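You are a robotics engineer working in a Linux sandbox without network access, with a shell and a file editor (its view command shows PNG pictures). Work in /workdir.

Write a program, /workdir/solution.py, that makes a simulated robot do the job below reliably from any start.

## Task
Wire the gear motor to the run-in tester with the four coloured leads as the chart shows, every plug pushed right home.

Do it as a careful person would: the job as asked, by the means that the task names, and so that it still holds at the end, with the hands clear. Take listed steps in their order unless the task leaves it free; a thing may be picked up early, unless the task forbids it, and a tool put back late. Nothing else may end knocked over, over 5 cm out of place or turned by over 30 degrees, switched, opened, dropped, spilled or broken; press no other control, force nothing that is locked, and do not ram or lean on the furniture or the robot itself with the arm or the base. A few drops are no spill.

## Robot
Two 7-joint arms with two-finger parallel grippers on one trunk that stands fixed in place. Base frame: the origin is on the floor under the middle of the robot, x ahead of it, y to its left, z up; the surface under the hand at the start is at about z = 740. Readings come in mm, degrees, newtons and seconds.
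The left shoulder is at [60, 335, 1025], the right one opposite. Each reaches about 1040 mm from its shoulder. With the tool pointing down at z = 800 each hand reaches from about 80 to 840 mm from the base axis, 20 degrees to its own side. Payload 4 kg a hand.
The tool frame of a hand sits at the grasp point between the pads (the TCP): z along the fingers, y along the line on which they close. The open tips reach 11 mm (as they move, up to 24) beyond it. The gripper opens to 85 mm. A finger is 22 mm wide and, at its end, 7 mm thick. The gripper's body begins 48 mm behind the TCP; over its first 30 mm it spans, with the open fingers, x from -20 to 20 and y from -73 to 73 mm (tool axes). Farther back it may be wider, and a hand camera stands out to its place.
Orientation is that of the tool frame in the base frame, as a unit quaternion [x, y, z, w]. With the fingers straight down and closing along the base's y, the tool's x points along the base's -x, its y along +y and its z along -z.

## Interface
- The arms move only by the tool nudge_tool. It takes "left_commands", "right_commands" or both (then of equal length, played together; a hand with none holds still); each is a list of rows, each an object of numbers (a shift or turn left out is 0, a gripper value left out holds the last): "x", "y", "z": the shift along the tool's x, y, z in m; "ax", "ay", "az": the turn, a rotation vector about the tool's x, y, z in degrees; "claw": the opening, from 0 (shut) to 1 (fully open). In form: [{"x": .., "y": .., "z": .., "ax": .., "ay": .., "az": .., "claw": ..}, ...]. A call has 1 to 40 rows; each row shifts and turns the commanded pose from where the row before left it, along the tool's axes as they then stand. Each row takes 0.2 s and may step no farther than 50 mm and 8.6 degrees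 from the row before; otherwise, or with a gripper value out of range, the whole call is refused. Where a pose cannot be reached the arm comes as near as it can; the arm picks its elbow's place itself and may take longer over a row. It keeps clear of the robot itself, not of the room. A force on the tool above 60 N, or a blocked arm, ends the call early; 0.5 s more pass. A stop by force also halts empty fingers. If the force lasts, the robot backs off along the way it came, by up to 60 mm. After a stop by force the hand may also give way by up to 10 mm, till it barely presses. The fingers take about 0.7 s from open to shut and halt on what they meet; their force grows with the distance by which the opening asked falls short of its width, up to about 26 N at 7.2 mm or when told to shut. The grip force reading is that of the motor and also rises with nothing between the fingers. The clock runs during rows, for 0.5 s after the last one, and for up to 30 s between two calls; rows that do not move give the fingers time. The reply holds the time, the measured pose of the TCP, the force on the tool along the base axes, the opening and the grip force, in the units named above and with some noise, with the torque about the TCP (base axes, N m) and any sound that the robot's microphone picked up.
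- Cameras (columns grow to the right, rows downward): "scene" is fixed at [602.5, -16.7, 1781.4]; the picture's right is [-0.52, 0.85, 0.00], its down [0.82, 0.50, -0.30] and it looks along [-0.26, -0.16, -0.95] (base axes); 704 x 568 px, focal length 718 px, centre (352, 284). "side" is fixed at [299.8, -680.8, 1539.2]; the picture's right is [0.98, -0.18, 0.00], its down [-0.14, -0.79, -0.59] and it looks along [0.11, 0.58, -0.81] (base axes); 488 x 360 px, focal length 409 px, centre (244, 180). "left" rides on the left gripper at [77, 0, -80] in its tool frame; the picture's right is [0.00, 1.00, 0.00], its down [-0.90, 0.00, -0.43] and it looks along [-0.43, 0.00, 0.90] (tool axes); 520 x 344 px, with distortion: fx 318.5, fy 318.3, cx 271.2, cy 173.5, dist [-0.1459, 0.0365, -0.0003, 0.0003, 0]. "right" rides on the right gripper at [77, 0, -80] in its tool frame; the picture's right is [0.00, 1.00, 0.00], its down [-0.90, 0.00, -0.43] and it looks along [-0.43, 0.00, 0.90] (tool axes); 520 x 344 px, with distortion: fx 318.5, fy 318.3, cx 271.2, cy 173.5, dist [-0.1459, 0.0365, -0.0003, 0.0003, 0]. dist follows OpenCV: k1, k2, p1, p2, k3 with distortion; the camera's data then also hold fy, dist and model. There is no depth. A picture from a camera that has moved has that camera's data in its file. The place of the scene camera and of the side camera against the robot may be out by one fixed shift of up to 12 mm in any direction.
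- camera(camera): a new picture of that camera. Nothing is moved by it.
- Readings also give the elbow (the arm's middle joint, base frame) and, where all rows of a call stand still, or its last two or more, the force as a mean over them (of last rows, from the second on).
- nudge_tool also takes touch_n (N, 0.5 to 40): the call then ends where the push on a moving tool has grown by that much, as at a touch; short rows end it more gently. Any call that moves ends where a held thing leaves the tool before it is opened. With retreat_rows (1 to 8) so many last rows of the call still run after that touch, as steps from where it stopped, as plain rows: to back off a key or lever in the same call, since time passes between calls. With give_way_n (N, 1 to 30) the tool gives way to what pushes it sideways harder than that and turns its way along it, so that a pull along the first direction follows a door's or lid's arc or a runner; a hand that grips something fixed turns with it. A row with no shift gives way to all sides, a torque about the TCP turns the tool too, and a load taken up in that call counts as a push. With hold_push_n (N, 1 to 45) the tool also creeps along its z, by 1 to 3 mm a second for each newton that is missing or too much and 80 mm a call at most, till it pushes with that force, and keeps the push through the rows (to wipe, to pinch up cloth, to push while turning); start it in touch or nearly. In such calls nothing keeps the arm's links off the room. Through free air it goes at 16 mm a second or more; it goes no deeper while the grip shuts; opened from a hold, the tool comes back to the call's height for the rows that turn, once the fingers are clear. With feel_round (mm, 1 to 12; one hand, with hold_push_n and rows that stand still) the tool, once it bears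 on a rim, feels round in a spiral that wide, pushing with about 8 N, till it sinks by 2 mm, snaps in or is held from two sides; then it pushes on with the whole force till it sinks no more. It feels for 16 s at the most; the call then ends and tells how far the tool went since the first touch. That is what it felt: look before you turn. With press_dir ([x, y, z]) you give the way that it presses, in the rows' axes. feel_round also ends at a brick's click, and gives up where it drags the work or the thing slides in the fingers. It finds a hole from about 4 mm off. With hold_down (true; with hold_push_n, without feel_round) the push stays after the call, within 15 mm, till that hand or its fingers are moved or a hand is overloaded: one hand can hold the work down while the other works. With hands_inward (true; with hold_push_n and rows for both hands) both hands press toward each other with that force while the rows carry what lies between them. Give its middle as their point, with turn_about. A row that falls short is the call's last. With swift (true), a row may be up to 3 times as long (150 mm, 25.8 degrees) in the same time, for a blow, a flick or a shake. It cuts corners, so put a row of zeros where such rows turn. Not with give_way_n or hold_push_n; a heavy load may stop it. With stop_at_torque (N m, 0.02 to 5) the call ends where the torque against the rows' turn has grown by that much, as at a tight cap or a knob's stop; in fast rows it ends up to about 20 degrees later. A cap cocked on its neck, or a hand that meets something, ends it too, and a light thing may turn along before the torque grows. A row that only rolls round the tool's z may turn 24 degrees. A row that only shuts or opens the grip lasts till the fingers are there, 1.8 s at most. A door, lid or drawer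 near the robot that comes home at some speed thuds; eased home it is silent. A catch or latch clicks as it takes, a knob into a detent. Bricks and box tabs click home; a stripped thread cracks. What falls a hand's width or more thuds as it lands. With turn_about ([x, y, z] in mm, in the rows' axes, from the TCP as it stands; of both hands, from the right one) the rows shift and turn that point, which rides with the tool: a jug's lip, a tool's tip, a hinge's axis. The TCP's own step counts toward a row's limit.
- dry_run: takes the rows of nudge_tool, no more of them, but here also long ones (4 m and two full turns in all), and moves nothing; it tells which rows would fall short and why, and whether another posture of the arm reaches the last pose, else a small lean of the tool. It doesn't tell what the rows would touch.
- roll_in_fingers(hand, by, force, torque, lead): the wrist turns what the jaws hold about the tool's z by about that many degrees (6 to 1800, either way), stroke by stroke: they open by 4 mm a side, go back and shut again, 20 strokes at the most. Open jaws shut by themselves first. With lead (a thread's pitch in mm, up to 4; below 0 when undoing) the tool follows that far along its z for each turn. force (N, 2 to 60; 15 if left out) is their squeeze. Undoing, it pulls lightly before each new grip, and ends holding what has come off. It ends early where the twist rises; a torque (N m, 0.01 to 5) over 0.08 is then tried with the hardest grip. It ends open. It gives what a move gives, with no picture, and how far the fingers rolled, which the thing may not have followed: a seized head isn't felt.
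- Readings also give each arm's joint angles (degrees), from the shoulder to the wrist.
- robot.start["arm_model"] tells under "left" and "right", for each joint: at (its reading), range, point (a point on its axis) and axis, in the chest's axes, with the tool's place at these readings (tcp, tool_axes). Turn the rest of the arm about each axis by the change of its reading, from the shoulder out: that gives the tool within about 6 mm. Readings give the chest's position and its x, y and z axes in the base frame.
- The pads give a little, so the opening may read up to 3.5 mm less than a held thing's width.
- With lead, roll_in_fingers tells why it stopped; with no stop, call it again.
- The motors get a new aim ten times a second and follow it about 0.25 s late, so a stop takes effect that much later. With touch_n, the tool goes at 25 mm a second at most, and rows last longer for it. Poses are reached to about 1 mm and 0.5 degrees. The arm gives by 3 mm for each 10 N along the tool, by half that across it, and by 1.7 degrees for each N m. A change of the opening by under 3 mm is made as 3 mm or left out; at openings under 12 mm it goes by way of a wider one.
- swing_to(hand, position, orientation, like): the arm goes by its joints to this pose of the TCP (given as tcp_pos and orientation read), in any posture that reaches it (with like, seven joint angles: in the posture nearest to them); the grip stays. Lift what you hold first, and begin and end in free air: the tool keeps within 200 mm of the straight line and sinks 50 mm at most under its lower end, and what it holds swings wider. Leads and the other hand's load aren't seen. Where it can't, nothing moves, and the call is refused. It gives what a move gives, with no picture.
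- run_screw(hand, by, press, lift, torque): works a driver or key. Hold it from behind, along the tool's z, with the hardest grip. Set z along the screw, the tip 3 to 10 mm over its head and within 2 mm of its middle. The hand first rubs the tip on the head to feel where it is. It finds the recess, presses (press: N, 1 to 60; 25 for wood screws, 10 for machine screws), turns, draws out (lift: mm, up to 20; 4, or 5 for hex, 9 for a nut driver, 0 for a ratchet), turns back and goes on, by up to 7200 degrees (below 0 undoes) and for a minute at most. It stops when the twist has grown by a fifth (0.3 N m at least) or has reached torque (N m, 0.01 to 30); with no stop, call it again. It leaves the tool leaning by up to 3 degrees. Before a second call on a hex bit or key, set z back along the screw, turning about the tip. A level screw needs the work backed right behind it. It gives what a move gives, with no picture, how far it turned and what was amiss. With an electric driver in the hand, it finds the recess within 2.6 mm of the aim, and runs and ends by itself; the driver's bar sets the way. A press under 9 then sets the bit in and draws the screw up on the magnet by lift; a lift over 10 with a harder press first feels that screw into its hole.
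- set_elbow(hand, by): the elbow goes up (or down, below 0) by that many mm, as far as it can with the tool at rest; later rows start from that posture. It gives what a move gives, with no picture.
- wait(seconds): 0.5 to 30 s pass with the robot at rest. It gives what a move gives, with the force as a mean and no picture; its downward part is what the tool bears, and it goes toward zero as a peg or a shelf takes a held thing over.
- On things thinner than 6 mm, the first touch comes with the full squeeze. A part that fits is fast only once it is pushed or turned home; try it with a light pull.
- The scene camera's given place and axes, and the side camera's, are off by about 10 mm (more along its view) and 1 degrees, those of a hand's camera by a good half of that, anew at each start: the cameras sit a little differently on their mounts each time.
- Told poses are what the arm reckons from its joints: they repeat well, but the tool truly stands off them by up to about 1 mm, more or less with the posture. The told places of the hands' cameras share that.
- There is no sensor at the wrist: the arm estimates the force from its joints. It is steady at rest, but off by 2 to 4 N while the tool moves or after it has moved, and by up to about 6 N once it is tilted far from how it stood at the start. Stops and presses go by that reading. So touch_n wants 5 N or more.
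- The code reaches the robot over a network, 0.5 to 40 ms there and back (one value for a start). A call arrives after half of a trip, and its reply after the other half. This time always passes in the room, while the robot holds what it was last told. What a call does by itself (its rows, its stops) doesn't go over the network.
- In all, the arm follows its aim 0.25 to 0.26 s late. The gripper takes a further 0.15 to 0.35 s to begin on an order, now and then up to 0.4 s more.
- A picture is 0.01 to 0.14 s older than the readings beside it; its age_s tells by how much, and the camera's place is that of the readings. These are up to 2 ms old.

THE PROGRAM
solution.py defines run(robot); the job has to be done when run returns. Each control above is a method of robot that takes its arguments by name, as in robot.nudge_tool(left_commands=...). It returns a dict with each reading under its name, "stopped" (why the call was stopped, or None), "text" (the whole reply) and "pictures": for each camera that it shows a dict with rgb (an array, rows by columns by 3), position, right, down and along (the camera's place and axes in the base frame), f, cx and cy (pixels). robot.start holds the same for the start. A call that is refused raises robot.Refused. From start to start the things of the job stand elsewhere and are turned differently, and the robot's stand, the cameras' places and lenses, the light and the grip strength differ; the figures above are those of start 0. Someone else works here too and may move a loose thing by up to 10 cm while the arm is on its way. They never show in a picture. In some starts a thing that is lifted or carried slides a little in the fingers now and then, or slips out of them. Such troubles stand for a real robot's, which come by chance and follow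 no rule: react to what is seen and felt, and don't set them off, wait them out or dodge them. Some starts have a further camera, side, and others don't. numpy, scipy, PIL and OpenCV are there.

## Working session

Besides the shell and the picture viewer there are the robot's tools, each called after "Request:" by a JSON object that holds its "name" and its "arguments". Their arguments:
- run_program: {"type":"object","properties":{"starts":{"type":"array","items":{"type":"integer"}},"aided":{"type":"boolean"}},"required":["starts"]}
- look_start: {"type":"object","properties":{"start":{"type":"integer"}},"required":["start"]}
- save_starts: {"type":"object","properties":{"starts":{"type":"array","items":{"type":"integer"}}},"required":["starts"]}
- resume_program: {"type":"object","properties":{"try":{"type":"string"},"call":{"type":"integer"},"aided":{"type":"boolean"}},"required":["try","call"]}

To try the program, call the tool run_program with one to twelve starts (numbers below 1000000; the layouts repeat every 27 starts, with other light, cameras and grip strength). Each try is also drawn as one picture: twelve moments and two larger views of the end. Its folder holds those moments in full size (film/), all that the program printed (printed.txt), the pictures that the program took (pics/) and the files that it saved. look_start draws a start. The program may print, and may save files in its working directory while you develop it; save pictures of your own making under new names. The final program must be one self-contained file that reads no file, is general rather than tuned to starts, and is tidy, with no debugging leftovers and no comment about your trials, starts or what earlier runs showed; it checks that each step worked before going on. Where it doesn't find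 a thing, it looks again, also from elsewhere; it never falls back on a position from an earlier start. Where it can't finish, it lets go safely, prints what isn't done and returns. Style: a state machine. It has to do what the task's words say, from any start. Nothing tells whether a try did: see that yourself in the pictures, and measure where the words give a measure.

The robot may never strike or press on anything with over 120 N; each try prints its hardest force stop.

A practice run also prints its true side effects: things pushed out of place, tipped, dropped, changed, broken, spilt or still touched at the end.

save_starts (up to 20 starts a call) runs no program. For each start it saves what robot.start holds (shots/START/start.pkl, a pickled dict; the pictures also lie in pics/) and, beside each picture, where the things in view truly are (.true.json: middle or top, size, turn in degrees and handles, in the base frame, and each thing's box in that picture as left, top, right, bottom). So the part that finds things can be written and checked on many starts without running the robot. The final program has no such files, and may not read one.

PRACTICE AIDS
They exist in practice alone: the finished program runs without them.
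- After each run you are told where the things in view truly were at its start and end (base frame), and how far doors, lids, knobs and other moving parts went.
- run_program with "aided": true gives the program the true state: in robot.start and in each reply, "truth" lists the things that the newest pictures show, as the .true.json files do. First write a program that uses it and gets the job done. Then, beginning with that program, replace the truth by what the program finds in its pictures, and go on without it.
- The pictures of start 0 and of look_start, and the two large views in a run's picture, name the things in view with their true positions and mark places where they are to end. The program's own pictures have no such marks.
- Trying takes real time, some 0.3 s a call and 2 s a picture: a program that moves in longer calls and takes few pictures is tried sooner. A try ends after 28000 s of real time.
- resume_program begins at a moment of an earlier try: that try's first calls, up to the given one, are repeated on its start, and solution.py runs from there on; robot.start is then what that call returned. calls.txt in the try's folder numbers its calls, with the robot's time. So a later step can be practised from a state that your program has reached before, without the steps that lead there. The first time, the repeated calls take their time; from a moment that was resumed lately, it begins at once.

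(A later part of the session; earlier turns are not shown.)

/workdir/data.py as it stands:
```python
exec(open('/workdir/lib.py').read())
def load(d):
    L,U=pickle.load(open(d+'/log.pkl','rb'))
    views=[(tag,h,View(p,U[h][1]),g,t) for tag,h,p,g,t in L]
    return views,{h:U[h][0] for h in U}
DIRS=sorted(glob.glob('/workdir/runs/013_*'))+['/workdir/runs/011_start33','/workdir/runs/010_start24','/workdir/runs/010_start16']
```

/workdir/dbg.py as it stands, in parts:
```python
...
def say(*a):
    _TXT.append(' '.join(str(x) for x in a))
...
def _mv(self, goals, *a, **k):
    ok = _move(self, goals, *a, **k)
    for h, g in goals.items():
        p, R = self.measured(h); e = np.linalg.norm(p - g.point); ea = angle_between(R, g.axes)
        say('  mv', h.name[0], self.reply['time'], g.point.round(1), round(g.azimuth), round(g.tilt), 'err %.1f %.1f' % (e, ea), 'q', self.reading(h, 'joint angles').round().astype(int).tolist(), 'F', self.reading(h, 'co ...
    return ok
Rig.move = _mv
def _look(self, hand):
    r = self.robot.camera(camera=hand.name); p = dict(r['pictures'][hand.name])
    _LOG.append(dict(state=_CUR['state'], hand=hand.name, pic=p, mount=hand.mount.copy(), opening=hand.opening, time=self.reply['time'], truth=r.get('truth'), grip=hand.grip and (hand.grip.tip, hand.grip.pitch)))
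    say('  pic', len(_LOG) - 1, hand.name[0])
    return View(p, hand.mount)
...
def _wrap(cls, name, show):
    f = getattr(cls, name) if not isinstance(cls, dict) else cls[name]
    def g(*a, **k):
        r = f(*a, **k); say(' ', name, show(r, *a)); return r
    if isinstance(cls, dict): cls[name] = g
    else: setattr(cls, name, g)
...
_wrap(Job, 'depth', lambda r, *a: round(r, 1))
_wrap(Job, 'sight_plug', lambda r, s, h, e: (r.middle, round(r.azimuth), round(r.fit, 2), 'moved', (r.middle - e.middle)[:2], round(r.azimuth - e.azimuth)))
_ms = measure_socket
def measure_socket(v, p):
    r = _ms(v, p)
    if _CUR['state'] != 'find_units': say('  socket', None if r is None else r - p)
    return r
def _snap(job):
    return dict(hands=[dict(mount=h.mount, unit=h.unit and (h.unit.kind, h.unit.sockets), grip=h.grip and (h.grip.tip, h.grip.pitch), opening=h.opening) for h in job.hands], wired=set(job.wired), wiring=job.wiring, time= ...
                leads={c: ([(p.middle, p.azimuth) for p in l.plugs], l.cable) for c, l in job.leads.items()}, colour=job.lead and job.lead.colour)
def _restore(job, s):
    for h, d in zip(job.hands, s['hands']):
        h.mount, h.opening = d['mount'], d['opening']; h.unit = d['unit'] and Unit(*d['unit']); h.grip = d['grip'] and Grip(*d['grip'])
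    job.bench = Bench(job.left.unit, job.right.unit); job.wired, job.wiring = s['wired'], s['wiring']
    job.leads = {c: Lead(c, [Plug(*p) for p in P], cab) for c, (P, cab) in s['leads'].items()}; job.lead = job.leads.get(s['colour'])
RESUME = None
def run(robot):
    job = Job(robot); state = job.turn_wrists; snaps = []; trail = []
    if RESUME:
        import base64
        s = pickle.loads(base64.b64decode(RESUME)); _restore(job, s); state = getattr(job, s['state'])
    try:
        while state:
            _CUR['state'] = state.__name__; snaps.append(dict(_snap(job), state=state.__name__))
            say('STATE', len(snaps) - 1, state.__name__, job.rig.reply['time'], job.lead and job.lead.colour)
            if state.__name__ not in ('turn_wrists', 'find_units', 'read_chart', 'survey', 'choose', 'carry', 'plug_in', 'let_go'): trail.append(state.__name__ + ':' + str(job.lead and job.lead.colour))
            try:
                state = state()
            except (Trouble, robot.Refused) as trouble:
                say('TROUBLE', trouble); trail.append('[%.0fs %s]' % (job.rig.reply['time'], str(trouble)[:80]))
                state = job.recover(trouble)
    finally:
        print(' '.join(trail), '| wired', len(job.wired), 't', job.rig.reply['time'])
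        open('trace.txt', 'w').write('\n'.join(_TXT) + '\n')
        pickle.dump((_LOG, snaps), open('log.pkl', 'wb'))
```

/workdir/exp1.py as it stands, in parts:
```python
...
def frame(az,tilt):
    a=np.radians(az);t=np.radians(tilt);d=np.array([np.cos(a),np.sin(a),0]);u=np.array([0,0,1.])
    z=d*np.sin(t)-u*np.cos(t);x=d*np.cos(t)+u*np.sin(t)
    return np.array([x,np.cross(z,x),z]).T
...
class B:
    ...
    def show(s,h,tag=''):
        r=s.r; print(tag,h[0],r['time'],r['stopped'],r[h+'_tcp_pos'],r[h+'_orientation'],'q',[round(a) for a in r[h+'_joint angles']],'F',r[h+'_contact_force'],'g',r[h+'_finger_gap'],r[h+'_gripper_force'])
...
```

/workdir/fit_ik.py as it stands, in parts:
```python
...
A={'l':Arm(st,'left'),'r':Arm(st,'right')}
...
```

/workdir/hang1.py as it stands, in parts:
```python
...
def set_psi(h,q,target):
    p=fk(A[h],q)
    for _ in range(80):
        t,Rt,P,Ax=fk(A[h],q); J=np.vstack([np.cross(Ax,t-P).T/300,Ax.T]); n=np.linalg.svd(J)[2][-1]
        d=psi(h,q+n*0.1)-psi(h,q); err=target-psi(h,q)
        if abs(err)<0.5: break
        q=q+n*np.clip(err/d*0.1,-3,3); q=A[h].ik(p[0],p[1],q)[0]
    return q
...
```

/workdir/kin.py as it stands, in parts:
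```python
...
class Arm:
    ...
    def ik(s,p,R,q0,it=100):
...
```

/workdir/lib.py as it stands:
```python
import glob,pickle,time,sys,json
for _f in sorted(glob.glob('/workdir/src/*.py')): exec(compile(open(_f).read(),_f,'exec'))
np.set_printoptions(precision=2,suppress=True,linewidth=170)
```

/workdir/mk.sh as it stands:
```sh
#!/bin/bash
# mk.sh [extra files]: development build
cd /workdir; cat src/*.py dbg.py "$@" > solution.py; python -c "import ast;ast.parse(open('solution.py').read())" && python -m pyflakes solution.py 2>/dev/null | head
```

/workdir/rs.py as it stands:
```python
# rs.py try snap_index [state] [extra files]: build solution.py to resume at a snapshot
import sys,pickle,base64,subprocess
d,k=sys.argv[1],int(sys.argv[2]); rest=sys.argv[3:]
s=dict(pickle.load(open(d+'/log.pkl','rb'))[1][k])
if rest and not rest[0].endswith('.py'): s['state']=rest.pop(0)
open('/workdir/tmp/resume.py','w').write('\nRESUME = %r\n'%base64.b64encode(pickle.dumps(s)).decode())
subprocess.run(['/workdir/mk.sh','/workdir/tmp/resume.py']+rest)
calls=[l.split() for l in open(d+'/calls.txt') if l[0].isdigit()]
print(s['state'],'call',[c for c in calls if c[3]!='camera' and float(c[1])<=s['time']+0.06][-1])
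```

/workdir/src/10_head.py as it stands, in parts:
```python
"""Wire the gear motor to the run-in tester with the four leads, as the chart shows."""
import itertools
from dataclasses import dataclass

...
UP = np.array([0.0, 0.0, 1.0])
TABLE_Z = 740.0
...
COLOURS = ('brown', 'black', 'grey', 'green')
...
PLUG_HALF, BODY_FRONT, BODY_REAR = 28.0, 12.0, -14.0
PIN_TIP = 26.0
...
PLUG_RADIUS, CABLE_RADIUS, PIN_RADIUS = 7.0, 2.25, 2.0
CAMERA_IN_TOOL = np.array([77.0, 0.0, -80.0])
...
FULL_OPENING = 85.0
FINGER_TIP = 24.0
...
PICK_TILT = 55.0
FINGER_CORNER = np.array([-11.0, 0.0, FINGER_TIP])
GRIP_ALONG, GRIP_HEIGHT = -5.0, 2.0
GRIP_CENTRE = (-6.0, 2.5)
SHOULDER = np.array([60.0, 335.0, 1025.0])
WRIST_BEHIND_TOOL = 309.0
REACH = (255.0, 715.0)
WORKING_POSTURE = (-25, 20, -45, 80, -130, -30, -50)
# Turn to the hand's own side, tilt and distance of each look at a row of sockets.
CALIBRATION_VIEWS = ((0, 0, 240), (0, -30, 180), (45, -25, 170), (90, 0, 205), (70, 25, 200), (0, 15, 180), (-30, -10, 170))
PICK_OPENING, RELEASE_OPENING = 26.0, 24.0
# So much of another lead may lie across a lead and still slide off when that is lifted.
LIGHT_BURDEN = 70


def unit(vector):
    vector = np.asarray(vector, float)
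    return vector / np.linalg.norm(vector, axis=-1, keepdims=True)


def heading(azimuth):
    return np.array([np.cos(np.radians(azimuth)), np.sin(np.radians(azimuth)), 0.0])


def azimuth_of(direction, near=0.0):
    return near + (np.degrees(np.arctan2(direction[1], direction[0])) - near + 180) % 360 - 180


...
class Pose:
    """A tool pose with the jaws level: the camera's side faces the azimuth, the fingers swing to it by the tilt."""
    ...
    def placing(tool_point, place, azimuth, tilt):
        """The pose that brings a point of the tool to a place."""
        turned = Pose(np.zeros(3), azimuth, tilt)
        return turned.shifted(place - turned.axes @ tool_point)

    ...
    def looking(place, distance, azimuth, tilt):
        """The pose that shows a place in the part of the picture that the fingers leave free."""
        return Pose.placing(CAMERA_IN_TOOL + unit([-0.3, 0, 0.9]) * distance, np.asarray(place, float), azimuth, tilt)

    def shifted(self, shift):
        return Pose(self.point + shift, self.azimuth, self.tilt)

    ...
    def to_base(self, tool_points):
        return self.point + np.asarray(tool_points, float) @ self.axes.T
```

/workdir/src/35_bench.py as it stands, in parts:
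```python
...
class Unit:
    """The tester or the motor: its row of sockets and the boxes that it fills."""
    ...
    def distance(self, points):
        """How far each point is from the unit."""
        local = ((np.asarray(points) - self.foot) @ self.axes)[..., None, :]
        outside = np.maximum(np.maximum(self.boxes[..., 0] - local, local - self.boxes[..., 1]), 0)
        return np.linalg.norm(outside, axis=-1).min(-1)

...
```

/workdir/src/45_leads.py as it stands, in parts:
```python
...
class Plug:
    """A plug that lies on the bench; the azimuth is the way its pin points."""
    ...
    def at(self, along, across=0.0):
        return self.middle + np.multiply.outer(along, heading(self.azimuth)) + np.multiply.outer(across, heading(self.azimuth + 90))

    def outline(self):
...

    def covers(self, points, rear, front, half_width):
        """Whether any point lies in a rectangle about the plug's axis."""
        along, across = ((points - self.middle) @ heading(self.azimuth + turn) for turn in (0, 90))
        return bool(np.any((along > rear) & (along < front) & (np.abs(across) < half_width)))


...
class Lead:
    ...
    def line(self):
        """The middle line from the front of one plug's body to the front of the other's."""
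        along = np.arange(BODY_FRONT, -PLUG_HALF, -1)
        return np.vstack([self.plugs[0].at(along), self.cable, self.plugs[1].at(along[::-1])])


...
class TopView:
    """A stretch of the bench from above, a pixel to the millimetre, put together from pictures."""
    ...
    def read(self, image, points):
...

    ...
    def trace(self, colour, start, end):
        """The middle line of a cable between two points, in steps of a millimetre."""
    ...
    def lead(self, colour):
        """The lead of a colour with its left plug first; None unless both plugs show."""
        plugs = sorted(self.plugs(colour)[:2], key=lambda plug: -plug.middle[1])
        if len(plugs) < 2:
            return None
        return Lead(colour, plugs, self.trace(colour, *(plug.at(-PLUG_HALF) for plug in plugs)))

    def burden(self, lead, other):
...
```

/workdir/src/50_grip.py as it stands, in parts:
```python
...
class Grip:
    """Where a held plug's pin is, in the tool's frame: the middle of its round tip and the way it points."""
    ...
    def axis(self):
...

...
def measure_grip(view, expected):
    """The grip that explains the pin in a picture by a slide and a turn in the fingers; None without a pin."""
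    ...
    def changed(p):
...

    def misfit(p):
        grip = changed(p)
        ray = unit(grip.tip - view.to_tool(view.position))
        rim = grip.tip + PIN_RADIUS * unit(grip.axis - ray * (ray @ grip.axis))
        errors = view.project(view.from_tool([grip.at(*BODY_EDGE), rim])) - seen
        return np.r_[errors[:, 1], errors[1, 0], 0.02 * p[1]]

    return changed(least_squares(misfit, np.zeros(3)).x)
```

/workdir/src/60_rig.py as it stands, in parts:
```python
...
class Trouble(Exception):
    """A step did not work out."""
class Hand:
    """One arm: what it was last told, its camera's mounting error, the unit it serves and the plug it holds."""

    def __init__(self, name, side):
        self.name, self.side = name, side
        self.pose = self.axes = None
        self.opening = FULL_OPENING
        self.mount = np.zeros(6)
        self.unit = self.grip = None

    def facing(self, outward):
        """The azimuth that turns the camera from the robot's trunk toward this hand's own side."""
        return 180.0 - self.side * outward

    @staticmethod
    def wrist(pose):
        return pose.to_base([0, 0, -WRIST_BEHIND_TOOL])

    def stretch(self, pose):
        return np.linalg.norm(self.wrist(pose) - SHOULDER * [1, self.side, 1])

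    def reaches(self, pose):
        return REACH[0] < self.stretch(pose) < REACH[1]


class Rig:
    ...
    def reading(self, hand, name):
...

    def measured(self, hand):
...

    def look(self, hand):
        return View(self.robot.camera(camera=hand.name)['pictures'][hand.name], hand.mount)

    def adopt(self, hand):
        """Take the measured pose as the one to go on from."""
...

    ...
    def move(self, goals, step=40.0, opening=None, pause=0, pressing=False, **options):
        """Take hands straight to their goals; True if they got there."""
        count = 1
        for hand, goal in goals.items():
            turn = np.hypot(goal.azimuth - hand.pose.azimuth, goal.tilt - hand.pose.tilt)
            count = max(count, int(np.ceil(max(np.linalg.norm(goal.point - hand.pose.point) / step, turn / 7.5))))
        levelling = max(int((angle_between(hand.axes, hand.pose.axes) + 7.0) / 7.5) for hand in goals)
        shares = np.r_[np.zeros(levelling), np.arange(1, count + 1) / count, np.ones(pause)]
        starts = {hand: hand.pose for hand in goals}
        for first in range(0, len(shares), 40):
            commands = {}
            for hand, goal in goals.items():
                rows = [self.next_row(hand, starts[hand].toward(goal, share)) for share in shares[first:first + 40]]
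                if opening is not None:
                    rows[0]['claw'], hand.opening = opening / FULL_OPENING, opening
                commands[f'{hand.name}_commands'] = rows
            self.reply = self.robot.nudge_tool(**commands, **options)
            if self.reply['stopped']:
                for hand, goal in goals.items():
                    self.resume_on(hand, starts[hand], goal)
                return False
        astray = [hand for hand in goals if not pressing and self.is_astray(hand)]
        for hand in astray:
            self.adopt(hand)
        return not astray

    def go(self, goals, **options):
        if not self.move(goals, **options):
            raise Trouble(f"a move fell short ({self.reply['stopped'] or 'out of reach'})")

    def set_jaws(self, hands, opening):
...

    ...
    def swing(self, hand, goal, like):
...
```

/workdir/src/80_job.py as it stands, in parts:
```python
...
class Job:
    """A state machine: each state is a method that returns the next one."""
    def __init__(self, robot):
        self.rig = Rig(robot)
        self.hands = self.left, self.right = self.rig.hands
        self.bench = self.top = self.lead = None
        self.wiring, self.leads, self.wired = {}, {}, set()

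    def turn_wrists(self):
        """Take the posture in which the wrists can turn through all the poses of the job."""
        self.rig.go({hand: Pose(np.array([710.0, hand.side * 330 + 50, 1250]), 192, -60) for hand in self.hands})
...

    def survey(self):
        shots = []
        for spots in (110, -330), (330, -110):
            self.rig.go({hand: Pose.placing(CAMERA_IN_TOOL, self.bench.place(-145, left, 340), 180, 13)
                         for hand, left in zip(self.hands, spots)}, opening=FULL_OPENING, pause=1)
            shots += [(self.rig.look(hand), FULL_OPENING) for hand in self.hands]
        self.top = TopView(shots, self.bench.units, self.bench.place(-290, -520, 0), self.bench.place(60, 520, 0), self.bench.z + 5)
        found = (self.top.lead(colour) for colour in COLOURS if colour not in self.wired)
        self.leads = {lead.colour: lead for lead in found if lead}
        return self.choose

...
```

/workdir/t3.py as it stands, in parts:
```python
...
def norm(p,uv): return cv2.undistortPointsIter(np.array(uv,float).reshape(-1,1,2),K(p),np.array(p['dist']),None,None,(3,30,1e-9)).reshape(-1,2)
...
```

View /workdir/tmp/a.png

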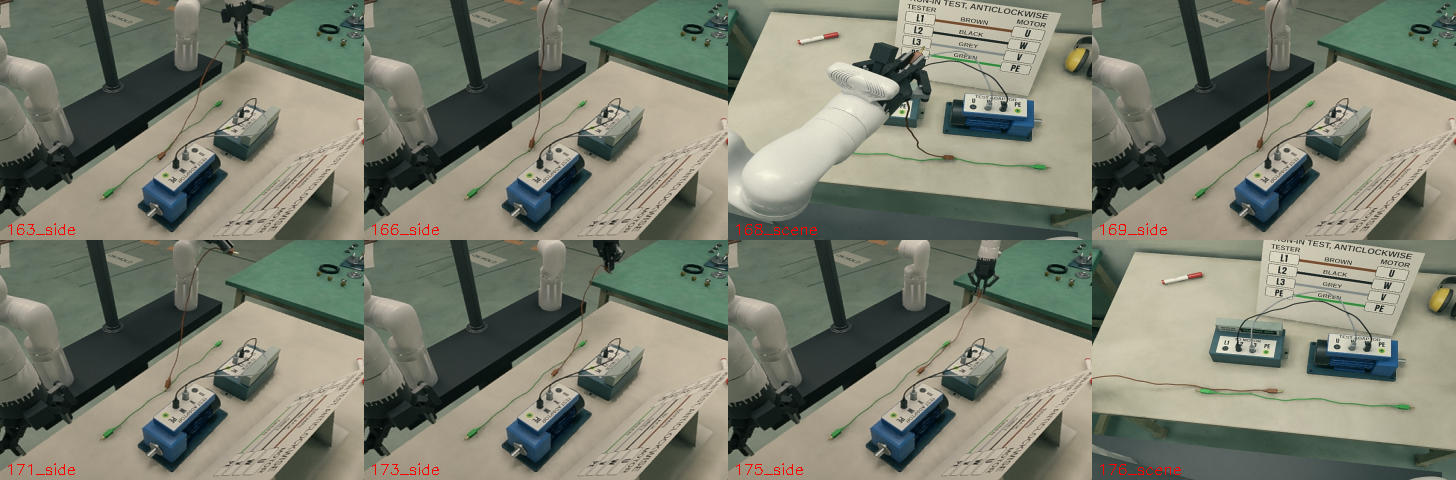

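```bash
cd /workdir && python - <<'E'
def sub(p,a,b):
    p='/workdir/src/'+p; s=open(p).read(); assert s.count(a)==1,(p,a,s.count(a)); open(p,'w').write(s.replace(a,b))
sub('10_head.py','''FINGER_CORNER = np.array([-11.0, 0.0, FINGER_TIP])
GRIP_ALONG, GRIP_HEIGHT = -5.0, 2.0
''','''FINGER_HALF_WIDTH = 11.0
GRIP_ALONG = -5.5
# The fingers go down nearly to the bench, or stay above a cable that lies beside the plug.
LOW_GRIP, HIGH_GRIP = 2.0, 5.5
''')
sub('10_head.py','''WORKING_POSTURE = (-25, 20, -45, 80, -130, -30, -50)
''','''TURNED_POSTURE = (-25, 20, -45, 80, -130, -30, -50)
REST_POSTURE = (-72, 29, -76, 97, -151, -76, -2)
''')
sub('45_leads.py','''    def covers(self, points, rear, front, half_width):
        """Whether any point lies in a rectangle about the plug's axis."""
        along, across = ((points - self.middle) @ heading(self.azimuth + turn) for turn in (0, 90))
        return bool(np.any((along > rear) & (along < front) & (np.abs(across) < half_width)))
''','''    def covers(self, points, rear, front, half_width):
        """Which points lie in a rectangle about the plug's axis."""
        along, across = ((points - self.middle) @ heading(self.azimuth + turn) for turn in (0, 90))
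        return (along > rear) & (along < front) & (np.abs(across) < half_width)
''')
sub('45_leads.py','''        return np.vstack([self.plugs[0].at(along), self.cable, self.plugs[1].at(along[::-1])])
''','''        return np.vstack([self.plugs[0].at(along), self.cable] + [plug.at(along[::-1]) for plug in self.plugs[1:]])
''')
sub('45_leads.py','''        """The lead of a colour with its left plug first; None unless both plugs show."""
        plugs = sorted(self.plugs(colour)[:2], key=lambda plug: -plug.middle[1])
        if len(plugs) < 2:
            return None
        return Lead(colour, plugs, self.trace(colour, *(plug.at(-PLUG_HALF) for plug in plugs)))
''','''        """The lead of a colour with those of its plugs that show; None if neither does."""
        plugs = self.plugs(colour)[:2]
        if not plugs:
            return None
        return Lead(colour, plugs, self.trace(colour, plugs[0].at(-PLUG_HALF), plugs[-1].at(-PLUG_HALF)))

    def clutter(self, plug):
        """Points of the cables and of the plug bodies that lie near a plug."""
        taken = (np.max([self.maps[hue] for hue in ('brown', 'green', 'cool')], 0) > 0.6).astype(np.uint8)
        taken[plug.covers(self.grid, -60, PLUG_HALF + 3, PLUG_RADIUS + 2)] = 0
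        cables, bodies = (cv2.morphologyEx(taken, cv2.MORPH_OPEN, cv2.getStructuringElement(cv2.MORPH_ELLIPSE, (size, size)))
                          for size in (3, 12))
        return self.grid[cables > 0], self.grid[bodies > 0]
''')
sub('50_grip.py','''    @staticmethod
    def as_picked():
        origin = Grip(np.zeros(3), PICK_TILT)
        return Grip(FINGER_CORNER - origin.at(GRIP_ALONG, GRIP_HEIGHT - PLUG_RADIUS), PICK_TILT)
''','''    def is_firm(self):
        """Whether enough of the body is between the pads and the pin stands clear of them."""
        offset = NOMINAL_GRIP.at(*GRIP_CENTRE) - self.at(*GRIP_CENTRE)
        return abs(self.pitch - PICK_TILT) < 18 and abs(offset @ self.axis) < 7 and np.linalg.norm(offset) < 9


def lowest_corner(tilt):
    return np.array([-FINGER_HALF_WIDTH * np.sign(tilt), 0, FINGER_TIP])


NOMINAL_GRIP = Grip(lowest_corner(PICK_TILT) - Grip(np.zeros(3), PICK_TILT).at(GRIP_ALONG, LOW_GRIP - PLUG_RADIUS), PICK_TILT)
''')
sub('50_grip.py','''    def misfit(p):
        grip = changed(p)''','''    def misfit(p, stiffness):
        grip = changed(p)''')
sub('50_grip.py','''errors[1, 0], 0.02 * p[1]]

    return changed(least_squares(misfit, np.zeros(3)).x)
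''','''errors[1, 0], stiffness * p[1]]

    turned, unturned = (least_squares(misfit, np.zeros(3), args=(stiffness,)).x for stiffness in (0.02, 2.0))
    return changed(turned if abs(turned[1]) > 5 else unturned)
''')
sub('60_rig.py','''            self.reply = self.robot.nudge_tool(**commands, **options)
''','''            if far and not self.make_room(commands):
                for hand in goals:
                    self.adopt(hand)
                return False
            self.reply = self.robot.nudge_tool(**commands, **options)
''')
sub('60_rig.py','''        starts = {hand: hand.pose for hand in goals}
''','''        starts = {hand: hand.pose for hand in goals}
        far = any(np.linalg.norm(hand.wrist(goal) - hand.wrist(hand.pose)) > 60 for hand, goal in goals.items())
''')
sub('60_rig.py','''    def go(self, goals, **options):''','''    def make_room(self, commands):
        """Shift the elbows until the rows are in reach; False if that can't be done."""
        for by in -50, -60, 150, 0:
            verdict = self.robot.dry_run(**commands)['text']
            short = [hand for hand in self.hands if f'{hand.name} hand would fall short' in verdict]
            if not short or not by:
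                return not short
            for hand in short:
                self.reply = self.robot.set_elbow(hand=hand.name, by=by)

    def go(self, goals, **options):''')
sub('60_rig.py','''    def look(self, hand):''','''    def holds_plug(self, hand):
        return hand.opening == 0 and abs(self.reading(hand, 'finger_gap') - 2 * PLUG_RADIUS) < 2.5

    def look(self, hand):''')
E
cat > src/70_plan.py <<'E'
# ---------------------------------------------------------------- where the hands may go

def hand_shell():
    """Points on the outside of a nearly shut hand, its camera and its wrist, in the tool's frame."""
    solids = [[(FINGER_TIP, -11, 11, 20), (-27, -20, 20, 45), (-70, -38, 38, 66), (-130, -45, 45, 45),
               (-170, -55, 55, 55), (-WRIST_BEHIND_TOOL, -70, 70, 70)],
              [(-72, 0, 97, 22), (-108, 0, 97, 22)], [(-85, -55, 0, 38), (-125, -55, 0, 38)]]
    points = []
    for sections in solids:
        for first, second in zip(sections, sections[1:]):
            for z, low, high, half in np.linspace(first, second, 6):
                points += itertools.product(np.linspace(low, high, 3), (-half, 0, half), [z])
    return np.array(points)


HAND_SHELL = hand_shell()


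def clutter_of(leads):
    """Points of the cables and of the plug bodies of some leads."""
    nothing = [np.zeros((0, 3))]
    return (np.vstack([lead.line() for lead in leads] + nothing),
            np.vstack([plug.outline() for lead in leads for plug in lead.plugs] + nothing))


class Bench:
    """The two units on the bench, and what they leave to the hands."""

    def __init__(self, tester, motor):
        self.units = tester, motor
        self.middle = (tester.foot + motor.foot) / 2
        self.z = self.middle[2]

    def place(self, ahead, left, up):
        return self.middle + [ahead, left, up]

    def clearance(self, pose):
        points = pose.to_base(HAND_SHELL)
        return min(each.distance(points).min() for each in self.units)

    def above(self, pose):
        """A pose near by that is high over the strip of bench in front of the units."""
        x, y, z = pose.point
        return Pose(np.array([min(x, self.middle[0] - 110), y, max(z, self.z + 240)]), pose.azimuth, np.clip(pose.tilt, -5, 30))

    def pose_at(self, plug, azimuth, tilt, height):
        return Pose.placing(lowest_corner(tilt), np.r_[plug.at(GRIP_ALONG)[:2], self.z + height], azimuth, tilt)

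    def grasp(self, hand, plug, clutter, tilt=PICK_TILT, flip=0.0, leeway=60.0):
        """The pose in which a hand can take a plug without meeting a unit or catching another lead, or None."""
        cables, bodies = clutter
        height = HIGH_GRIP if plug.covers(cables, -19, 4, 23).any() else LOW_GRIP
        pose = self.pose_at(plug, azimuth_of(heading(plug.azimuth + flip), hand.facing(90)), tilt, height)
        if (abs(pose.azimuth - hand.facing(90)) <= leeway and hand.reaches(pose) and self.clearance(pose) > 3
                and not plug.covers(bodies, -22, 5, 22).any()):
            return pose
        return None

    def upright_grasp(self, hand, plug, clutter):
        """A pose in which a hand can take a plug that lies awkwardly, only to move it; or None."""
        poses = (self.grasp(hand, plug, clutter, tilt, flip, 90.0) for tilt in (1, -15, 20, -30) for flip in (0, 180))
        return next(filter(None, poses), None)

    def free_spot(self, hand, lefts, clutter):
        """Where on the strip in front of the units a hand could best take a plug, at one of some places along it."""
        cables, bodies = (cKDTree(points) for points in clutter)

        def merit(plug):
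            line = plug.at(np.arange(-60.0, 61, 10))
            return (min(cables.query(line)[0].min(), 35) + 2 * min(bodies.query(line)[0].min(), 50)
                    - 0.2 * abs(plug.middle[0] - self.middle[0] + 135))

        spots = [Plug(np.array([self.middle[0] - ahead, y, self.z + PLUG_RADIUS]), hand.facing(90))
                 for ahead in range(120, 201, 10) for y in lefts]
        return max(spots, key=merit)


def plugging_azimuths(sockets):
    """The least turned azimuths for both hands at their sockets that keep the wrists in reach and apart."""
    def cost(choice):
        wrists, total = [], 0.0
        for (hand, socket), azimuth in zip(sockets.items(), choice):
            pose = Pose.placing(NOMINAL_GRIP.at(BODY_FRONT), socket, azimuth, NOMINAL_GRIP.upright_tilt)
            wrists.append(hand.wrist(pose))
            total += abs(azimuth - 180) + 3 * max(0, REACH[0] + 25 - hand.stretch(pose))
        return total + 3 * max(0, 215 - np.linalg.norm(wrists[0] - wrists[1]))

    return dict(zip(sockets, min(itertools.product(np.arange(140.0, 221, 5), repeat=2), key=cost)))


E
python - <<'E'
p='/workdir/src/80_job.py'; s=open(p).read()
head=s[:s.index('    def survey(self):')].replace('WORKING_POSTURE','TURNED_POSTURE')
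head=head.replace('''        self.bench = self.top = self.lead = None
        self.wiring, self.leads, self.wired = {}, {}, set()
''','''        self.bench = self.top = self.lead = None
        self.wiring, self.leads, self.wired = {}, {}, set()
        self.first = self.near = self.far = None
        self.failures = collections.Counter()
''')
body='''    def rest(self, hands):
        """Put empty hands aside, with the elbows where the joints have most room."""
        self.rig.move({hand: self.bench.above(hand.pose) for hand in hands})
        poses = {hand: Pose(np.array([380.0, hand.side * 480, TABLE_Z + 320]), 180, 0) for hand in hands}
        self.rig.move(poses, opening=FULL_OPENING)
        for hand in hands:
            if np.abs(self.rig.reading(hand, 'joint angles') - REST_POSTURE).max() > 12:
                self.rig.swing(hand, poses[hand], REST_POSTURE)

    def survey(self):
        self.rest(self.hands)
        shots = []
        for spots in (330, -110), (110, -330):
            self.rig.go({hand: Pose.placing(CAMERA_IN_TOOL, self.bench.place(-145, left, 340), 180, 13)
                         for hand, left in zip(self.hands, spots)}, pause=1)
            shots += [(self.rig.look(hand), FULL_OPENING) for hand in self.hands]
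        self.top = TopView(shots, self.bench.units, self.bench.place(-290, -520, 0), self.bench.place(60, 520, 0), self.bench.z + 5)
        found = (self.top.lead(colour) for colour in COLOURS if colour not in self.wired)
        self.leads = {lead.colour: lead for lead in found if lead}
        return self.choose

    def others(self, lead):
        return [other for other in self.leads.values() if other is not lead]

    def partner(self, hand):
        return self.left if hand is self.right else self.right

    def choose(self):
        """Settle on the lead, the plug and the hand to begin with: whichever disturbs the other leads least."""
        options = []
        for lead in self.leads.values():
            clutter = clutter_of(self.others(lead))
            burden = max([self.top.burden(lead, other) for other in self.others(lead)], default=0)
            for hand, near in itertools.product(self.hands, lead.plugs):
                far = next((plug for plug in lead.plugs if plug is not near), None)
                if not (far and burden <= LIGHT_BURDEN and hand.side * (near.middle - far.middle)[1] > 380
                        and self.bench.grasp(self.partner(hand), far, clutter)):
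                    far = None
                cost = burden + 250 * self.failures[lead.colour, hand] + 5 * near.covers(clutter[0], -40, 30, 23).any()
                if self.bench.grasp(hand, near, clutter):
                    options.append((cost + (0 if far else 100), self.take_first, lead, hand, near, far))
                elif self.bench.upright_grasp(hand, near, clutter):
                    options.append((cost + 700 - 0.1 * hand.side * near.middle[1], self.shift_plug, lead, hand, near, None))
        if not options:
            raise Trouble('no plug shows that a hand could take')
        _, state, self.lead, self.first, self.near, self.far = min(options, key=lambda option: option[0])
        self.rest([self.partner(self.first)])
        return state

    def shut_on_plug(self, hand, pose):
        self.rig.go({hand: pose.shifted(UP * 22)}, opening=PICK_OPENING, pause=1)
        self.rig.go({hand: pose}, step=4, pause=1, touch_n=9)
        self.rig.set_jaws([hand], 0)
        if not self.rig.holds_plug(hand):
            raise Trouble(f'the fingers missed the {self.lead.colour} plug')

    def set_down(self, hand, pose):
        self.rig.go({hand: pose.shifted(UP * 25)}, step=25)
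        self.rig.move({hand: pose}, step=4, touch_n=7)
        self.release([hand])

    def release(self, hands):
        """Open the fingers and draw them off whatever they were at."""
        self.rig.set_jaws(hands, RELEASE_OPENING)
        for hand in hands:
            hand.grip = None
        self.rig.move({hand: hand.pose.shifted(UP * 25 + heading(hand.pose.azimuth) * 35 * (hand.pose.point[2] > self.bench.z + 70))
                       for hand in hands}, step=15)
        self.rig.move({hand: self.bench.above(hand.pose) for hand in hands})

    def shift_plug(self):
        """Move a plug that lies awkwardly to where it can be taken properly."""
        hand, clutter = self.first, clutter_of(self.others(self.lead))
        pose = self.bench.upright_grasp(hand, self.near, clutter)
        self.rig.go({hand: self.bench.above(pose)})
        self.rig.go({hand: Pose(np.r_[pose.point[:2], hand.pose.point[2]], pose.azimuth, pose.tilt)}, opening=PICK_OPENING)
        self.shut_on_plug(hand, pose)
        self.rig.go({hand: pose.shifted(UP * 30)}, step=15)
        taker = self.left if heading(self.near.azimuth)[1] > 0 else self.right
        spot = self.bench.free_spot(taker, self.near.middle[1] - taker.side * np.array([0, 20, 40]), clutter)
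        turn = azimuth_of(heading(spot.azimuth), self.near.azimuth) - self.near.azimuth
        self.set_down(hand, self.bench.pose_at(spot, pose.azimuth + turn, pose.tilt, HIGH_GRIP))
        return self.survey

    def take_plug(self, hand, expected):
        """Look at a plug from close by, take it as it lies now and lift it."""
        pose = Pose.looking(expected.middle, 190, azimuth_of(heading(expected.azimuth), hand.facing(90)), 30)
        self.rig.go({hand: pose.shifted(UP * 120)}, opening=60)
        self.rig.go({hand: pose}, pause=1)
        top = TopView([(self.rig.look(hand), hand.opening)], self.bench.units,
                      expected.middle - 140, expected.middle + 140, self.bench.z + PLUG_RADIUS)
        plugs = top.plugs(self.lead.colour)
        if not plugs:
            raise Trouble(f'the {self.lead.colour} plug is not where it lay')
        pose = self.bench.grasp(hand, plugs[0], top.clutter(plugs[0]))
        if not pose:
            raise Trouble(f'the {self.lead.colour} plug does not lie free')
        self.shut_on_plug(hand, pose)
        point, axes = self.rig.measured(hand)
        hand.grip = Grip((plugs[0].at(PIN_TIP) - point) @ axes * [1, 0, 1], np.degrees(np.arctan2(axes[2, 0], -axes[2, 2])))
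        self.rig.go({hand: pose.shifted(UP * 50)}, step=20, pause=1)
        self.check_grip(hand)

    def check_grip(self, hand):
        """See how the plug sits in the fingers."""
        view = self.rig.look(hand)
        grip = measure_grip(view, hand.grip)
        if not (grip and grip.is_firm() and self.rig.holds_plug(hand)):
            self.loose = hand
            raise Trouble(f'the {hand.name} hand has no proper hold of the {self.lead.colour} plug')
        hand.grip = grip
        return view

    def take_first(self):
        self.take_plug(self.first, self.near)
        return self.take_second if self.far else self.draw_out

    def draw_out(self):
        """Lift the lead by one plug until it hangs free, then lay the other plug where it can be taken."""
        hand, second = self.first, self.partner(self.first)
        self.far = self.bench.free_spot(second, hand.side * np.array([-60, -30, 0]), clutter_of(self.others(self.lead)))
        foot = self.far.middle - UP * PLUG_RADIUS - [0, hand.side * 30, 0]
        self.rig.go({hand: self.bench.above(hand.pose)}, step=25)
        for ahead, aside, up, outward, tilt in HANGING_PATH:
            self.rig.go({hand: Pose(foot + [ahead, hand.side * aside, up], hand.facing(outward), tilt)}, step=25, pause=2)
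        return self.take_second

    def hold_aside(self, hand, far):
        """Hold one plug out of the other arm's way, with the cable slack."""
        place = np.array([min(hand.pose.point[0], self.bench.middle[0] - 110), far.middle[1] + hand.side * 465, self.bench.z + 110])
        self.rig.go({hand: Pose(place, hand.facing(70), -10)}, step=30)

    def take_second(self):
        self.hold_aside(self.first, self.far)
        self.take_plug(self.partner(self.first), self.far)
        return self.carry

    def socket(self, hand):
        return hand.unit.sockets[self.wiring[self.lead.colour][self.hands.index(hand)]]

    @staticmethod
    def over(hand, place, height):
        """The pose that holds the plug upright with the end of its pin at a height over a place."""
        return Pose.placing(hand.grip.at(PLUG_HALF), place + UP * height, hand.pose.azimuth, hand.grip.upright_tilt)

    def carry(self):
        azimuths = plugging_azimuths({hand: self.socket(hand) for hand in self.hands})
        self.rig.go({hand: Pose(np.r_[(self.socket(hand) + heading(azimuth) * 105)[:2], self.bench.z + 230], azimuth, -10)
                     for hand, azimuth in azimuths.items()}, step=25)
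        self.rig.go({hand: self.over(hand, self.socket(hand), 25) for hand in self.hands}, step=25, pause=1)
        return self.find_holes

    def depth(self, hand):
        point, axes = self.rig.measured(hand)
        return self.socket(hand)[2] - (point + axes @ hand.grip.at(PLUG_HALF))[2]

    def find_holes(self):
        for hand in self.hands:
            self.find_hole(hand)
        return self.push_home

    def find_hole(self, hand):
        """Lower the pin into its socket; where it lands on the rim, that tells where the pin really is."""
        for _ in range(4):
            view = self.check_grip(hand)
            socket = measure_socket(view, self.socket(hand))
            socket = self.socket(hand) if socket is None else socket
            self.rig.go({hand: self.over(hand, socket, 5)}, step=10, pause=2)
            self.rig.move({hand: self.over(hand, socket, -10)}, step=1.0, touch_n=11, pressing=True)
            if self.depth(hand) > 4.5:
                return
            ray = hand.axes @ unit(hand.grip.tip - CAMERA_IN_TOOL)
            hand.grip.tip += hand.axes.T @ ray * np.clip(self.depth(hand) / -ray[2], -4, 4) * -1
            self.rig.go({hand: self.over(hand, socket, 25)}, step=10, pause=1)
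        raise Trouble(f'the {self.lead.colour} pin does not find its socket')

    def push_home(self):
        for hand in self.hands:
            self.rig.move({hand: hand.pose.shifted(-UP * 24)}, step=1.5, touch_n=24, pressing=True)
            if self.depth(hand) < 14:
                raise Trouble(f'the {self.lead.colour} plug does not go home')
        self.release(self.hands)
        self.wired.add(self.lead.colour)
        return self.survey if len(self.wired) < len(COLOURS) else self.finish

    def finish(self):
        self.rest(self.hands)

    def recover(self, trouble):
        print('Not done:', trouble)
        return None


'''
open(p,'w').write(head+body+s[s.index('def run(robot):'):])
p='/workdir/src/10_head.py'; s=open(p).read()
s=s.replace('import itertools\n','import collections\nimport itertools\n').replace('''LIGHT_BURDEN = 70
''','''LIGHT_BURDEN = 70
# The way of a hand that hangs a lead over a spot and lays it out again: ahead, aside, up, turn outward, tilt.
HANGING_PATH = ((60, 200, 300, 150, 15), (45, -35, 575, 215, 70), (45, 20, 510, 205, 65), (45, 160, 430, 170, 45),
                (15, 350, 290, 110, 10))
''')
open(p,'w').write(s)
E
python - <<'E'
p='/workdir/dbg.py'; s=open(p).read()
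s=s.replace('''_wrap(Job, 'sight_plug', lambda r, s, h, e: (r.middle, round(r.azimuth), round(r.fit, 2), 'moved', (r.middle - e.middle)[:2], round(r.azimuth - e.azimuth)))
''','''_wrap(TopView, 'clutter', lambda r, s, p: (p.middle, round(p.azimuth), round(p.fit, 2), 'cables', int(p.covers(r[0], -19, 4, 23).sum()), 'bodies', int(p.covers(r[1], -22, 5, 22).sum())))
_wrap(Rig, 'swing', lambda r, s, h, *a: (h.name, s.reply['time'], s.reading(h, 'joint angles').round().tolist()))
_wrap(Rig, 'set_jaws', lambda r, s, hs, o: (o, [float(s.reading(h, 'finger_gap')) for h in hs], s.reply['stopped'] or ''))
_wrap(Job, 'choose', lambda r, s: (r.__name__, s.lead.colour, s.first.name, s.near.middle, s.far and s.far.middle, {c: len(l.plugs) for c, l in s.leads.items()}))
class _Spy:
    def __init__(s, r): s._r = r
    def __getattr__(s, n): return getattr(s._r, n)
    def dry_run(s, **k):
        r = s._r.dry_run(**k)
        if 'fall short' in r['text']: say('  DRY', r['text'][:260])
        return r
''')
s=s.replace("    job = Job(robot); state","    job = Job(_Spy(robot)); state")
s=s.replace("('| ' + self.reply['text'].split('time:')[0].strip().replace('\\n', ' ')) if not ok or 'feel_round' in k else '')","self.reply.get('sound') or self.reply.get('heard') or '')")
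s=s.replace("self.reply['stopped'] or '', '' if ok","(self.reply['stopped'] or '')[:130].replace('the force on the tool changed by as much as was asked; the commanded pose now lies on the row', 'touch'), '' if ok")
s=s.replace("colour=job.lead and job.lead.colour)","colour=job.lead and job.lead.colour, first=job.first and job.hands.index(job.first), near=job.near and (job.near.middle, job.near.azimuth), far=job.far and (job.far.middle, job.far.azimuth))")
s=s.replace("job.lead = job.leads.get(s['colour'])","job.lead = job.leads.get(s['colour'])\n    if s.get('near'): job.first, job.near, job.far = job.hands[s['first']], Plug(*s['near']), s['far'] and Plug(*s['far'])")
s=s.replace("'carry', 'plug_in', 'let_go')","'carry', 'find_holes', 'push_home', 'take_second', 'inspect')")
s=s.replace("grip=h.grip and (h.grip.tip, h.grip.pitch)","grip=h.grip and (h.grip.tip.copy(), h.grip.pitch)").replace("(hand.grip.tip, hand.grip.pitch)","(hand.grip.tip.copy(), hand.grip.pitch)")
open(p,'w').write(s)
E
cat > t_plan.py <<'E'
exec(open('data.py').read())
class R0:
    start={f'{h}_{k}':v for h in('left','right') for k,v in (('tcp_pos',[400,0,1000]),('orientation',[0,1,0,0]))}
for d in DIRS:
    V,U=load(d); job=Job(R0); job.rest=lambda h:None
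    job.left.unit,job.right.unit=Unit('tester',U['left']),Unit('motor',U['right']); job.bench=Bench(job.left.unit,job.right.unit)
    job.top=TopView([(v,gap) for tag,h,v,gap,t in V if tag=='survey'],job.bench.units,job.bench.place(-290,-520,0),job.bench.place(60,520,0),745)
    job.leads={c:l for c in COLOURS if (l:=job.top.lead(c))}; out=[]
    while job.leads:
        try: s=job.choose()
        except Trouble as e: out.append(str(e)); break
        out.append('%s:%s:%s%s'%(job.lead.colour,s.__name__[:5],job.first.name[0],'' if job.far else ':HANG')); del job.leads[job.lead.colour]
    print(int(d.split('start')[1])%27,job.bench.middle.round(),*out)
print(NOMINAL_GRIP)
E
python t_plan.py; ./mk.sh; python - <<'E'
exec(open('/workdir/hang1.py').read().split("if __name__")[0])
p=Pose(np.array([380.,480,1060]),180,0)
q=A['l'].ik(p.point,p.axes,[-72,29,-76,97,-151,-76,-2])[0]
for t in (10,20,30,40): print(t,set_psi('l',q,t).round())
E
```

```text
1 [485. -75. 740.] brown:take_:l black:take_:r:HANG green:shift:r:HANG grey:shift:r:HANG
2 [485. -75. 740.] black:take_:l:HANG green:shift:r:HANG brown:shift:r:HANG grey:shift:l:HANG
3 [485. -25. 740.] brown:take_:l black:take_:l grey:shift:l:HANG green:shift:r:HANG
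5 [ 435. -125.  740.] brown:take_:l grey:take_:r:HANG black:take_:r:HANG green:take_:l:HANG
8 [485. -75. 740.] black:take_:l:HANG brown:take_:l:HANG green:take_:r:HANG grey:shift:l:HANG
14 [435. -75. 740.] black:take_:l green:take_:l brown:take_:r:HANG grey:shift:r:HANG
15 [485. -75. 740.] brown:take_:l black:take_:r:HANG green:take_:r:HANG no plug shows that a hand could take
16 [ 435. -175.  740.] green:take_:r black:take_:l brown:take_:r:HANG grey:take_:l:HANG
18 [435. -26. 740.] brown:take_:l black:take_:l green:take_:l grey:shift:r:HANG
20 [ 535. -125.  740.] black:take_:l brown:take_:r:HANG green:shift:r:HANG grey:shift:l:HANG
6 [435. -75. 740.] brown:take_:l black:take_:l green:take_:l grey:shift:r:HANG
24 [585.  25. 740.] black:take_:l green:take_:l grey:shift:l:HANG brown:shift:r:HANG
16 [ 436. -174.  740.] green:take_:r black:take_:l brown:take_:r:HANG grey:take_:l:HANG
Grip(tip=array([11.16,  0.  , 46.94]), pitch=55.0)Traceback (most recent call last):
  File "<stdin>", line 1, in <module>
  File "<string>", line 1
    exec(open('fit_ik.py').read().split("
                                        ^
SyntaxError: unterminated string literal (detected at line 1)
```

```bash
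cd /workdir && cat > t_yaw.py <<'E'
exec(open('data.py').read())
H=[Hand('left',1),Hand('right',-1)]
for d in DIRS[:-1]:
    V,U=load(d); b=Bench(Unit('tester',U['left']),Unit('motor',U['right']))
    top=TopView([(v,gap) for tag,h,v,gap,t in V if tag=='survey'],b.units,b.place(-290,-520,0),b.place(60,520,0),745)
    for c in COLOURS:
        for p in top.plugs(c)[:2]:
            h=H[0] if heading(p.azimuth)[1]>0 else H[1]; az=azimuth_of(heading(p.azimuth),h.facing(90))
            cl=[b.clearance(b.pose_at(p,az-h.side*y,55,2)) for y in (0,8,16,24,32)]
            if cl[0]<=3 or not h.reaches(b.pose_at(p,az,55,2)): print(int(d.split('start')[1])%27,c,h.name[0],(p.middle-b.middle)[:2].round(),'az',round(az),np.round(cl),'up',[round(b.clearance(b.pose_at(p,az,t,2))) for t in(1,-15,-30)],round(h.stretch(b.pose_at(p,az,55,2))))
E
python t_yaw.py; sed -i 's/^exec(open(.fit_ik.py.).read().split("if __name__")\[0\])/exec(open("fit_ik.py").read().split("if __na"+"me__")[0])/' hang1.py; python - <<'E'
exec(open('/workdir/hang1.py').read().split("if __name__")[0])
p=Pose(np.array([380.,480,1060]),180,0)
q=A['l'].ik(p.point,p.axes,[-72,29,-76,97,-151,-76,-2])[0]
for t in (10,20,30,40): print(t,set_psi('l',q,t).round())
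E
```

```text
1 black l [-98. 163.] az 92 [ 0. 10. 21. 31. 39.] up [13, 12, 5] 624
1 grey l [-56. 254.] az 82 [0. 0. 0. 0. 4.] up [0, 0, 0] 547
1 grey r [-128. -286.] az 261 [ 0. 28. 36. 44. 54.] up [26, 27, 38] 426
1 green r [ -48. -383.] az 281 [ 0.  0.  0.  8. 18.] up [32, 37, 55] 367
2 brown r [-118. -235.] az 260 [ 0. 17. 26. 34. 44.] up [16, 17, 22] 466
2 brown l [-40. 306.] az 82 [0. 0. 0. 0. 0.] up [23, 25, 29] 516
2 grey r [ -95. -158.] az 258 [ 0.  0.  0.  7. 16.] up [0, 0, 0] 541
2 grey l [-15. 384.] az 82 [ 0.  0.  0.  2. 12.] up [87, 84, 86] 481
2 green r [ -95. -376.] az 272 [ 2. 15. 24. 35. 41.] up [54, 61, 77] 366
3 grey r [ -86. -234.] az 266 [ 0.  0.  0.  9. 19.] up [0, 0, 0] 505
3 grey l [-73. 309.] az 90 [ 0.  0.  0.  8. 16.] up [32, 34, 41] 485
3 green r [-105. -307.] az 264 [ 0.  9. 17. 26. 35.] up [6, 11, 38] 450
3 green l [-49. 233.] az 91 [0. 0. 0. 0. 0.] up [0, 0, 0] 558
5 black l [-88. 372.] az 89 [ 2. 13. 22. 36. 45.] up [83, 97, 104] 465
5 grey l [-133.  260.] az 111 [ 0.  9. 26. 38. 49.] up [38, 43, 58] 573
5 green r [ -66. -287.] az 262 [0. 0. 0. 0. 0.] up [0, 0, 1] 406
8 brown r [ -37. -343.] az 275 [0. 0. 0. 0. 0.] up [1, 1, 17] 416
8 grey l [-53. 317.] az 86 [0. 0. 0. 0. 4.] up [37, 39, 41] 514
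8 grey r [ -81. -222.] az 274 [ 0.  0.  5. 15. 18.] up [0, 0, 0] 458
8 green l [-39. 191.] az 88 [0. 0. 0. 0. 0.] up [0, 0, 0] 624
14 brown l [-77. 361.] az 84 [ 0.  4. 19. 27. 39.] up [71, 82, 89] 428
14 grey r [-114. -297.] az 263 [ 0. 19. 26. 35. 45.] up [15, 15, 35] 383
14 grey l [-55. 243.] az 84 [0. 0. 0. 0. 1.] up [0, 0, 0] 534
15 grey r [ -66. -175.] az 285 [0. 0. 5. 6. 7.] up [0, 0, 0] 460
16 brown l [-139.  214.] az 141 [0. 0. 0. 0. 4.] up [48, 55, 72] 652
16 grey r [-100. -168.] az 268 [ 2. 10. 18. 27. 36.] up [3, 3, 3] 395
18 grey r [ -90. -292.] az 268 [ 0.  0.  6. 15. 26.] up [0, 0, 17] 421
18 grey l [-81. 249.] az 90 [ 0.  0.  7. 17. 24.] up [0, 1, 3] 490
20 brown l [-61. 369.] az 90 [ 0.  0.  1.  9. 23.] up [79, 89, 92] 557
20 grey r [ -89. -249.] az 256 [0. 0. 0. 0. 9.] up [0, 0, 0] 513
20 grey l [-93. 284.] az 100 [ 0.  0.  5. 16. 26.] up [20, 22, 38] 622
20 green r [-114. -389.] az 263 [ 0. 23. 32. 43. 55.] up [79, 87, 103] 414
20 green l [-52. 148.] az 81 [0. 0. 0. 0. 0.] up [0, 0, 0] 700
6 grey r [ -76. -282.] az 266 [0. 0. 0. 0. 9.] up [0, 0, 4] 414
6 grey l [-45. 261.] az 87 [0. 0. 0. 0. 0.] up [0, 0, 0] 533
24 brown r [ -73. -333.] az 260 [0. 0. 0. 0. 0.] up [15, 30, 36] 584
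24 brown l [-98. 197.] az 92 [ 0.  9. 20. 30. 38.] up [12, 11, 11] 589
24 grey r [ -97. -252.] az 267 [ 0.  5. 13. 22. 32.] up [0, 0, 2] 589
24 grey l [-67. 287.] az 87 [ 0.  0.  0.  4. 12.] up [11, 12, 20] 540
10 [ -64.   10.  -46.   96. -172.  -77.   17.]
20 [ -78.   16.  -67.   96. -165.  -78.    9.]
30 [ -83.   22.  -79.   95. -158.  -81.    0.]
40 [ -84.   28.  -88.   95. -151.  -84.   -7.]
```

```bash
cd /workdir && cat > exp3.py <<'E'

def _exp(self):
    rig=self.rig; L=self.left
    def truth():
        r=rig.robot.camera(camera='scene'); t=r.get('truth'); t=t['things'] if isinstance(t,dict) else t
        return [(x['centre'],x.get('tilt')) for x in t if x['name'][:5]=='brown' and 'plug' in x['name']]
    self.lead=self.leads['brown']; self.leads={'brown':self.lead}
    self.rest(self.hands)
    plug=self.lead.plugs[0]
    for yaw,height in [(16,2),(25,2),(34,2),(25,5.5),(34,5.5)]:
        pose = Pose.looking(plug.middle, 190, 90, 30)
        rig.go({L: pose}, opening=60, pause=1)
        top = TopView([(rig.look(L), L.opening)], self.bench.units, plug.middle - 140, plug.middle + 140, self.bench.z + PLUG_RADIUS)
        plug=top.plugs('brown')[0]; top.clutter(plug)
        pose=self.bench.pose_at(plug,plug.azimuth-yaw,55,height)
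        say('YAW',yaw,height)
        rig.go({L: pose.shifted(UP * 22)}, opening=29, pause=1)
        rig.move({L: pose}, step=4, pause=1, touch_n=9)
        rig.set_jaws([L], 0)
        point, axes = rig.measured(L)
        turned=Plug(plug.at(GRIP_ALONG)-heading(pose.azimuth)*GRIP_ALONG,pose.azimuth)
        g = Grip((turned.at(PIN_TIP) - point) @ axes * [1, 0, 1], np.degrees(np.arctan2(axes[2, 0], -axes[2, 2]))); say('  prior',g)
        rig.go({L: pose.shifted(UP * 30)}, step=20, pause=1)
        measure_grip(rig.look(L),g); point, axes = rig.measured(L)
        say('  truth',[((np.array(c)-point)@axes,t) for c,t in truth() if c[1]>200],'prior middle',g.at(0))
        back=self.bench.pose_at(plug,90,55,height+.5)
        rig.go({L:back},step=8); rig.set_jaws([L],26); rig.go({L:back.shifted(UP*30)})
Job.exp=_exp
E
sed -i 's/^REST_POSTURE = .*/REST_POSTURE = (-84, 28, -88, 95, -151, -84, -7)/' src/10_head.py
python rs.py runs/015_start7 -1 exp exp3.py
```

```text
exp call ['119', '210.4', 's', 'nudge_tool']
```

Request:
{"name": "resume_program", "arguments": {"try": "runs/015_start7", "call": 119, "aided": true}}

```text
start 7: the program ran to its end; ended at 276 s after 74 calls; force stops 0; side effects: none; picture: runs/018_start7/film.png
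truly, at the start (base frame, mm): brown test lead middle [360.0, 30.0, 743.0]; brown test plug middle [352.0, 303.0, 747.0], turned 85.0 degrees; brown test plug middle [367.0, -243.0, 747.0], turned 96.0 degrees; black test lead middle [271.0, -140.0, 743.0]; black test plug middle [275.0, 133.0, 747.0], turned 82.0 degrees; black test plug middle [260.0, -413.0, 747.0], turned 91.0 degrees; grey test lead middle [294.0, 56.0, 743.0]; grey test plug middle [289.0, 329.0, 747.0], turned 85.0 degrees; grey test plug middle [300.0, -217.0, 747.0], turned 83.0 degrees; green test lead middle [348.0, -100.0, 743.0]; green test plug middle [342.0, 173.0, 747.0], turned 74.0 degrees; green test plug middle [355.0, -373.0, 747.0], turned 96.0 degrees; wiring chart middle [739.0, -140.0, 873.0], turned -96.0 degrees
truly, at the end (base frame, mm): brown test lead middle [362.0, 46.0, 743.0]; brown test plug middle [354.0, 317.0, 747.0], turned 66.0 degrees; brown test plug middle [367.0, -225.0, 747.0], turned 101.0 degrees; black test lead middle [534.0, -66.0, 947.0]; black test plug middle [479.0, 94.0, 822.0], turned 0.0 degrees; black test plug middle [491.0, -244.0, 880.0], turned 180.0 degrees; grey test lead middle [557.0, -68.0, 942.0]; grey test plug middle [479.0, 56.0, 822.0], turned 0.0 degrees; grey test plug middle [491.0, -206.0, 880.0], turned 179.0 degrees; green test lead middle [348.0, -100.0, 743.0]; green test plug middle [340.0, 173.0, 747.0], turned 158.0 degrees; green test plug middle [355.0, -373.0, 747.0], turned 95.0 degrees
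_exp:None | wired 2 t 275.6
```

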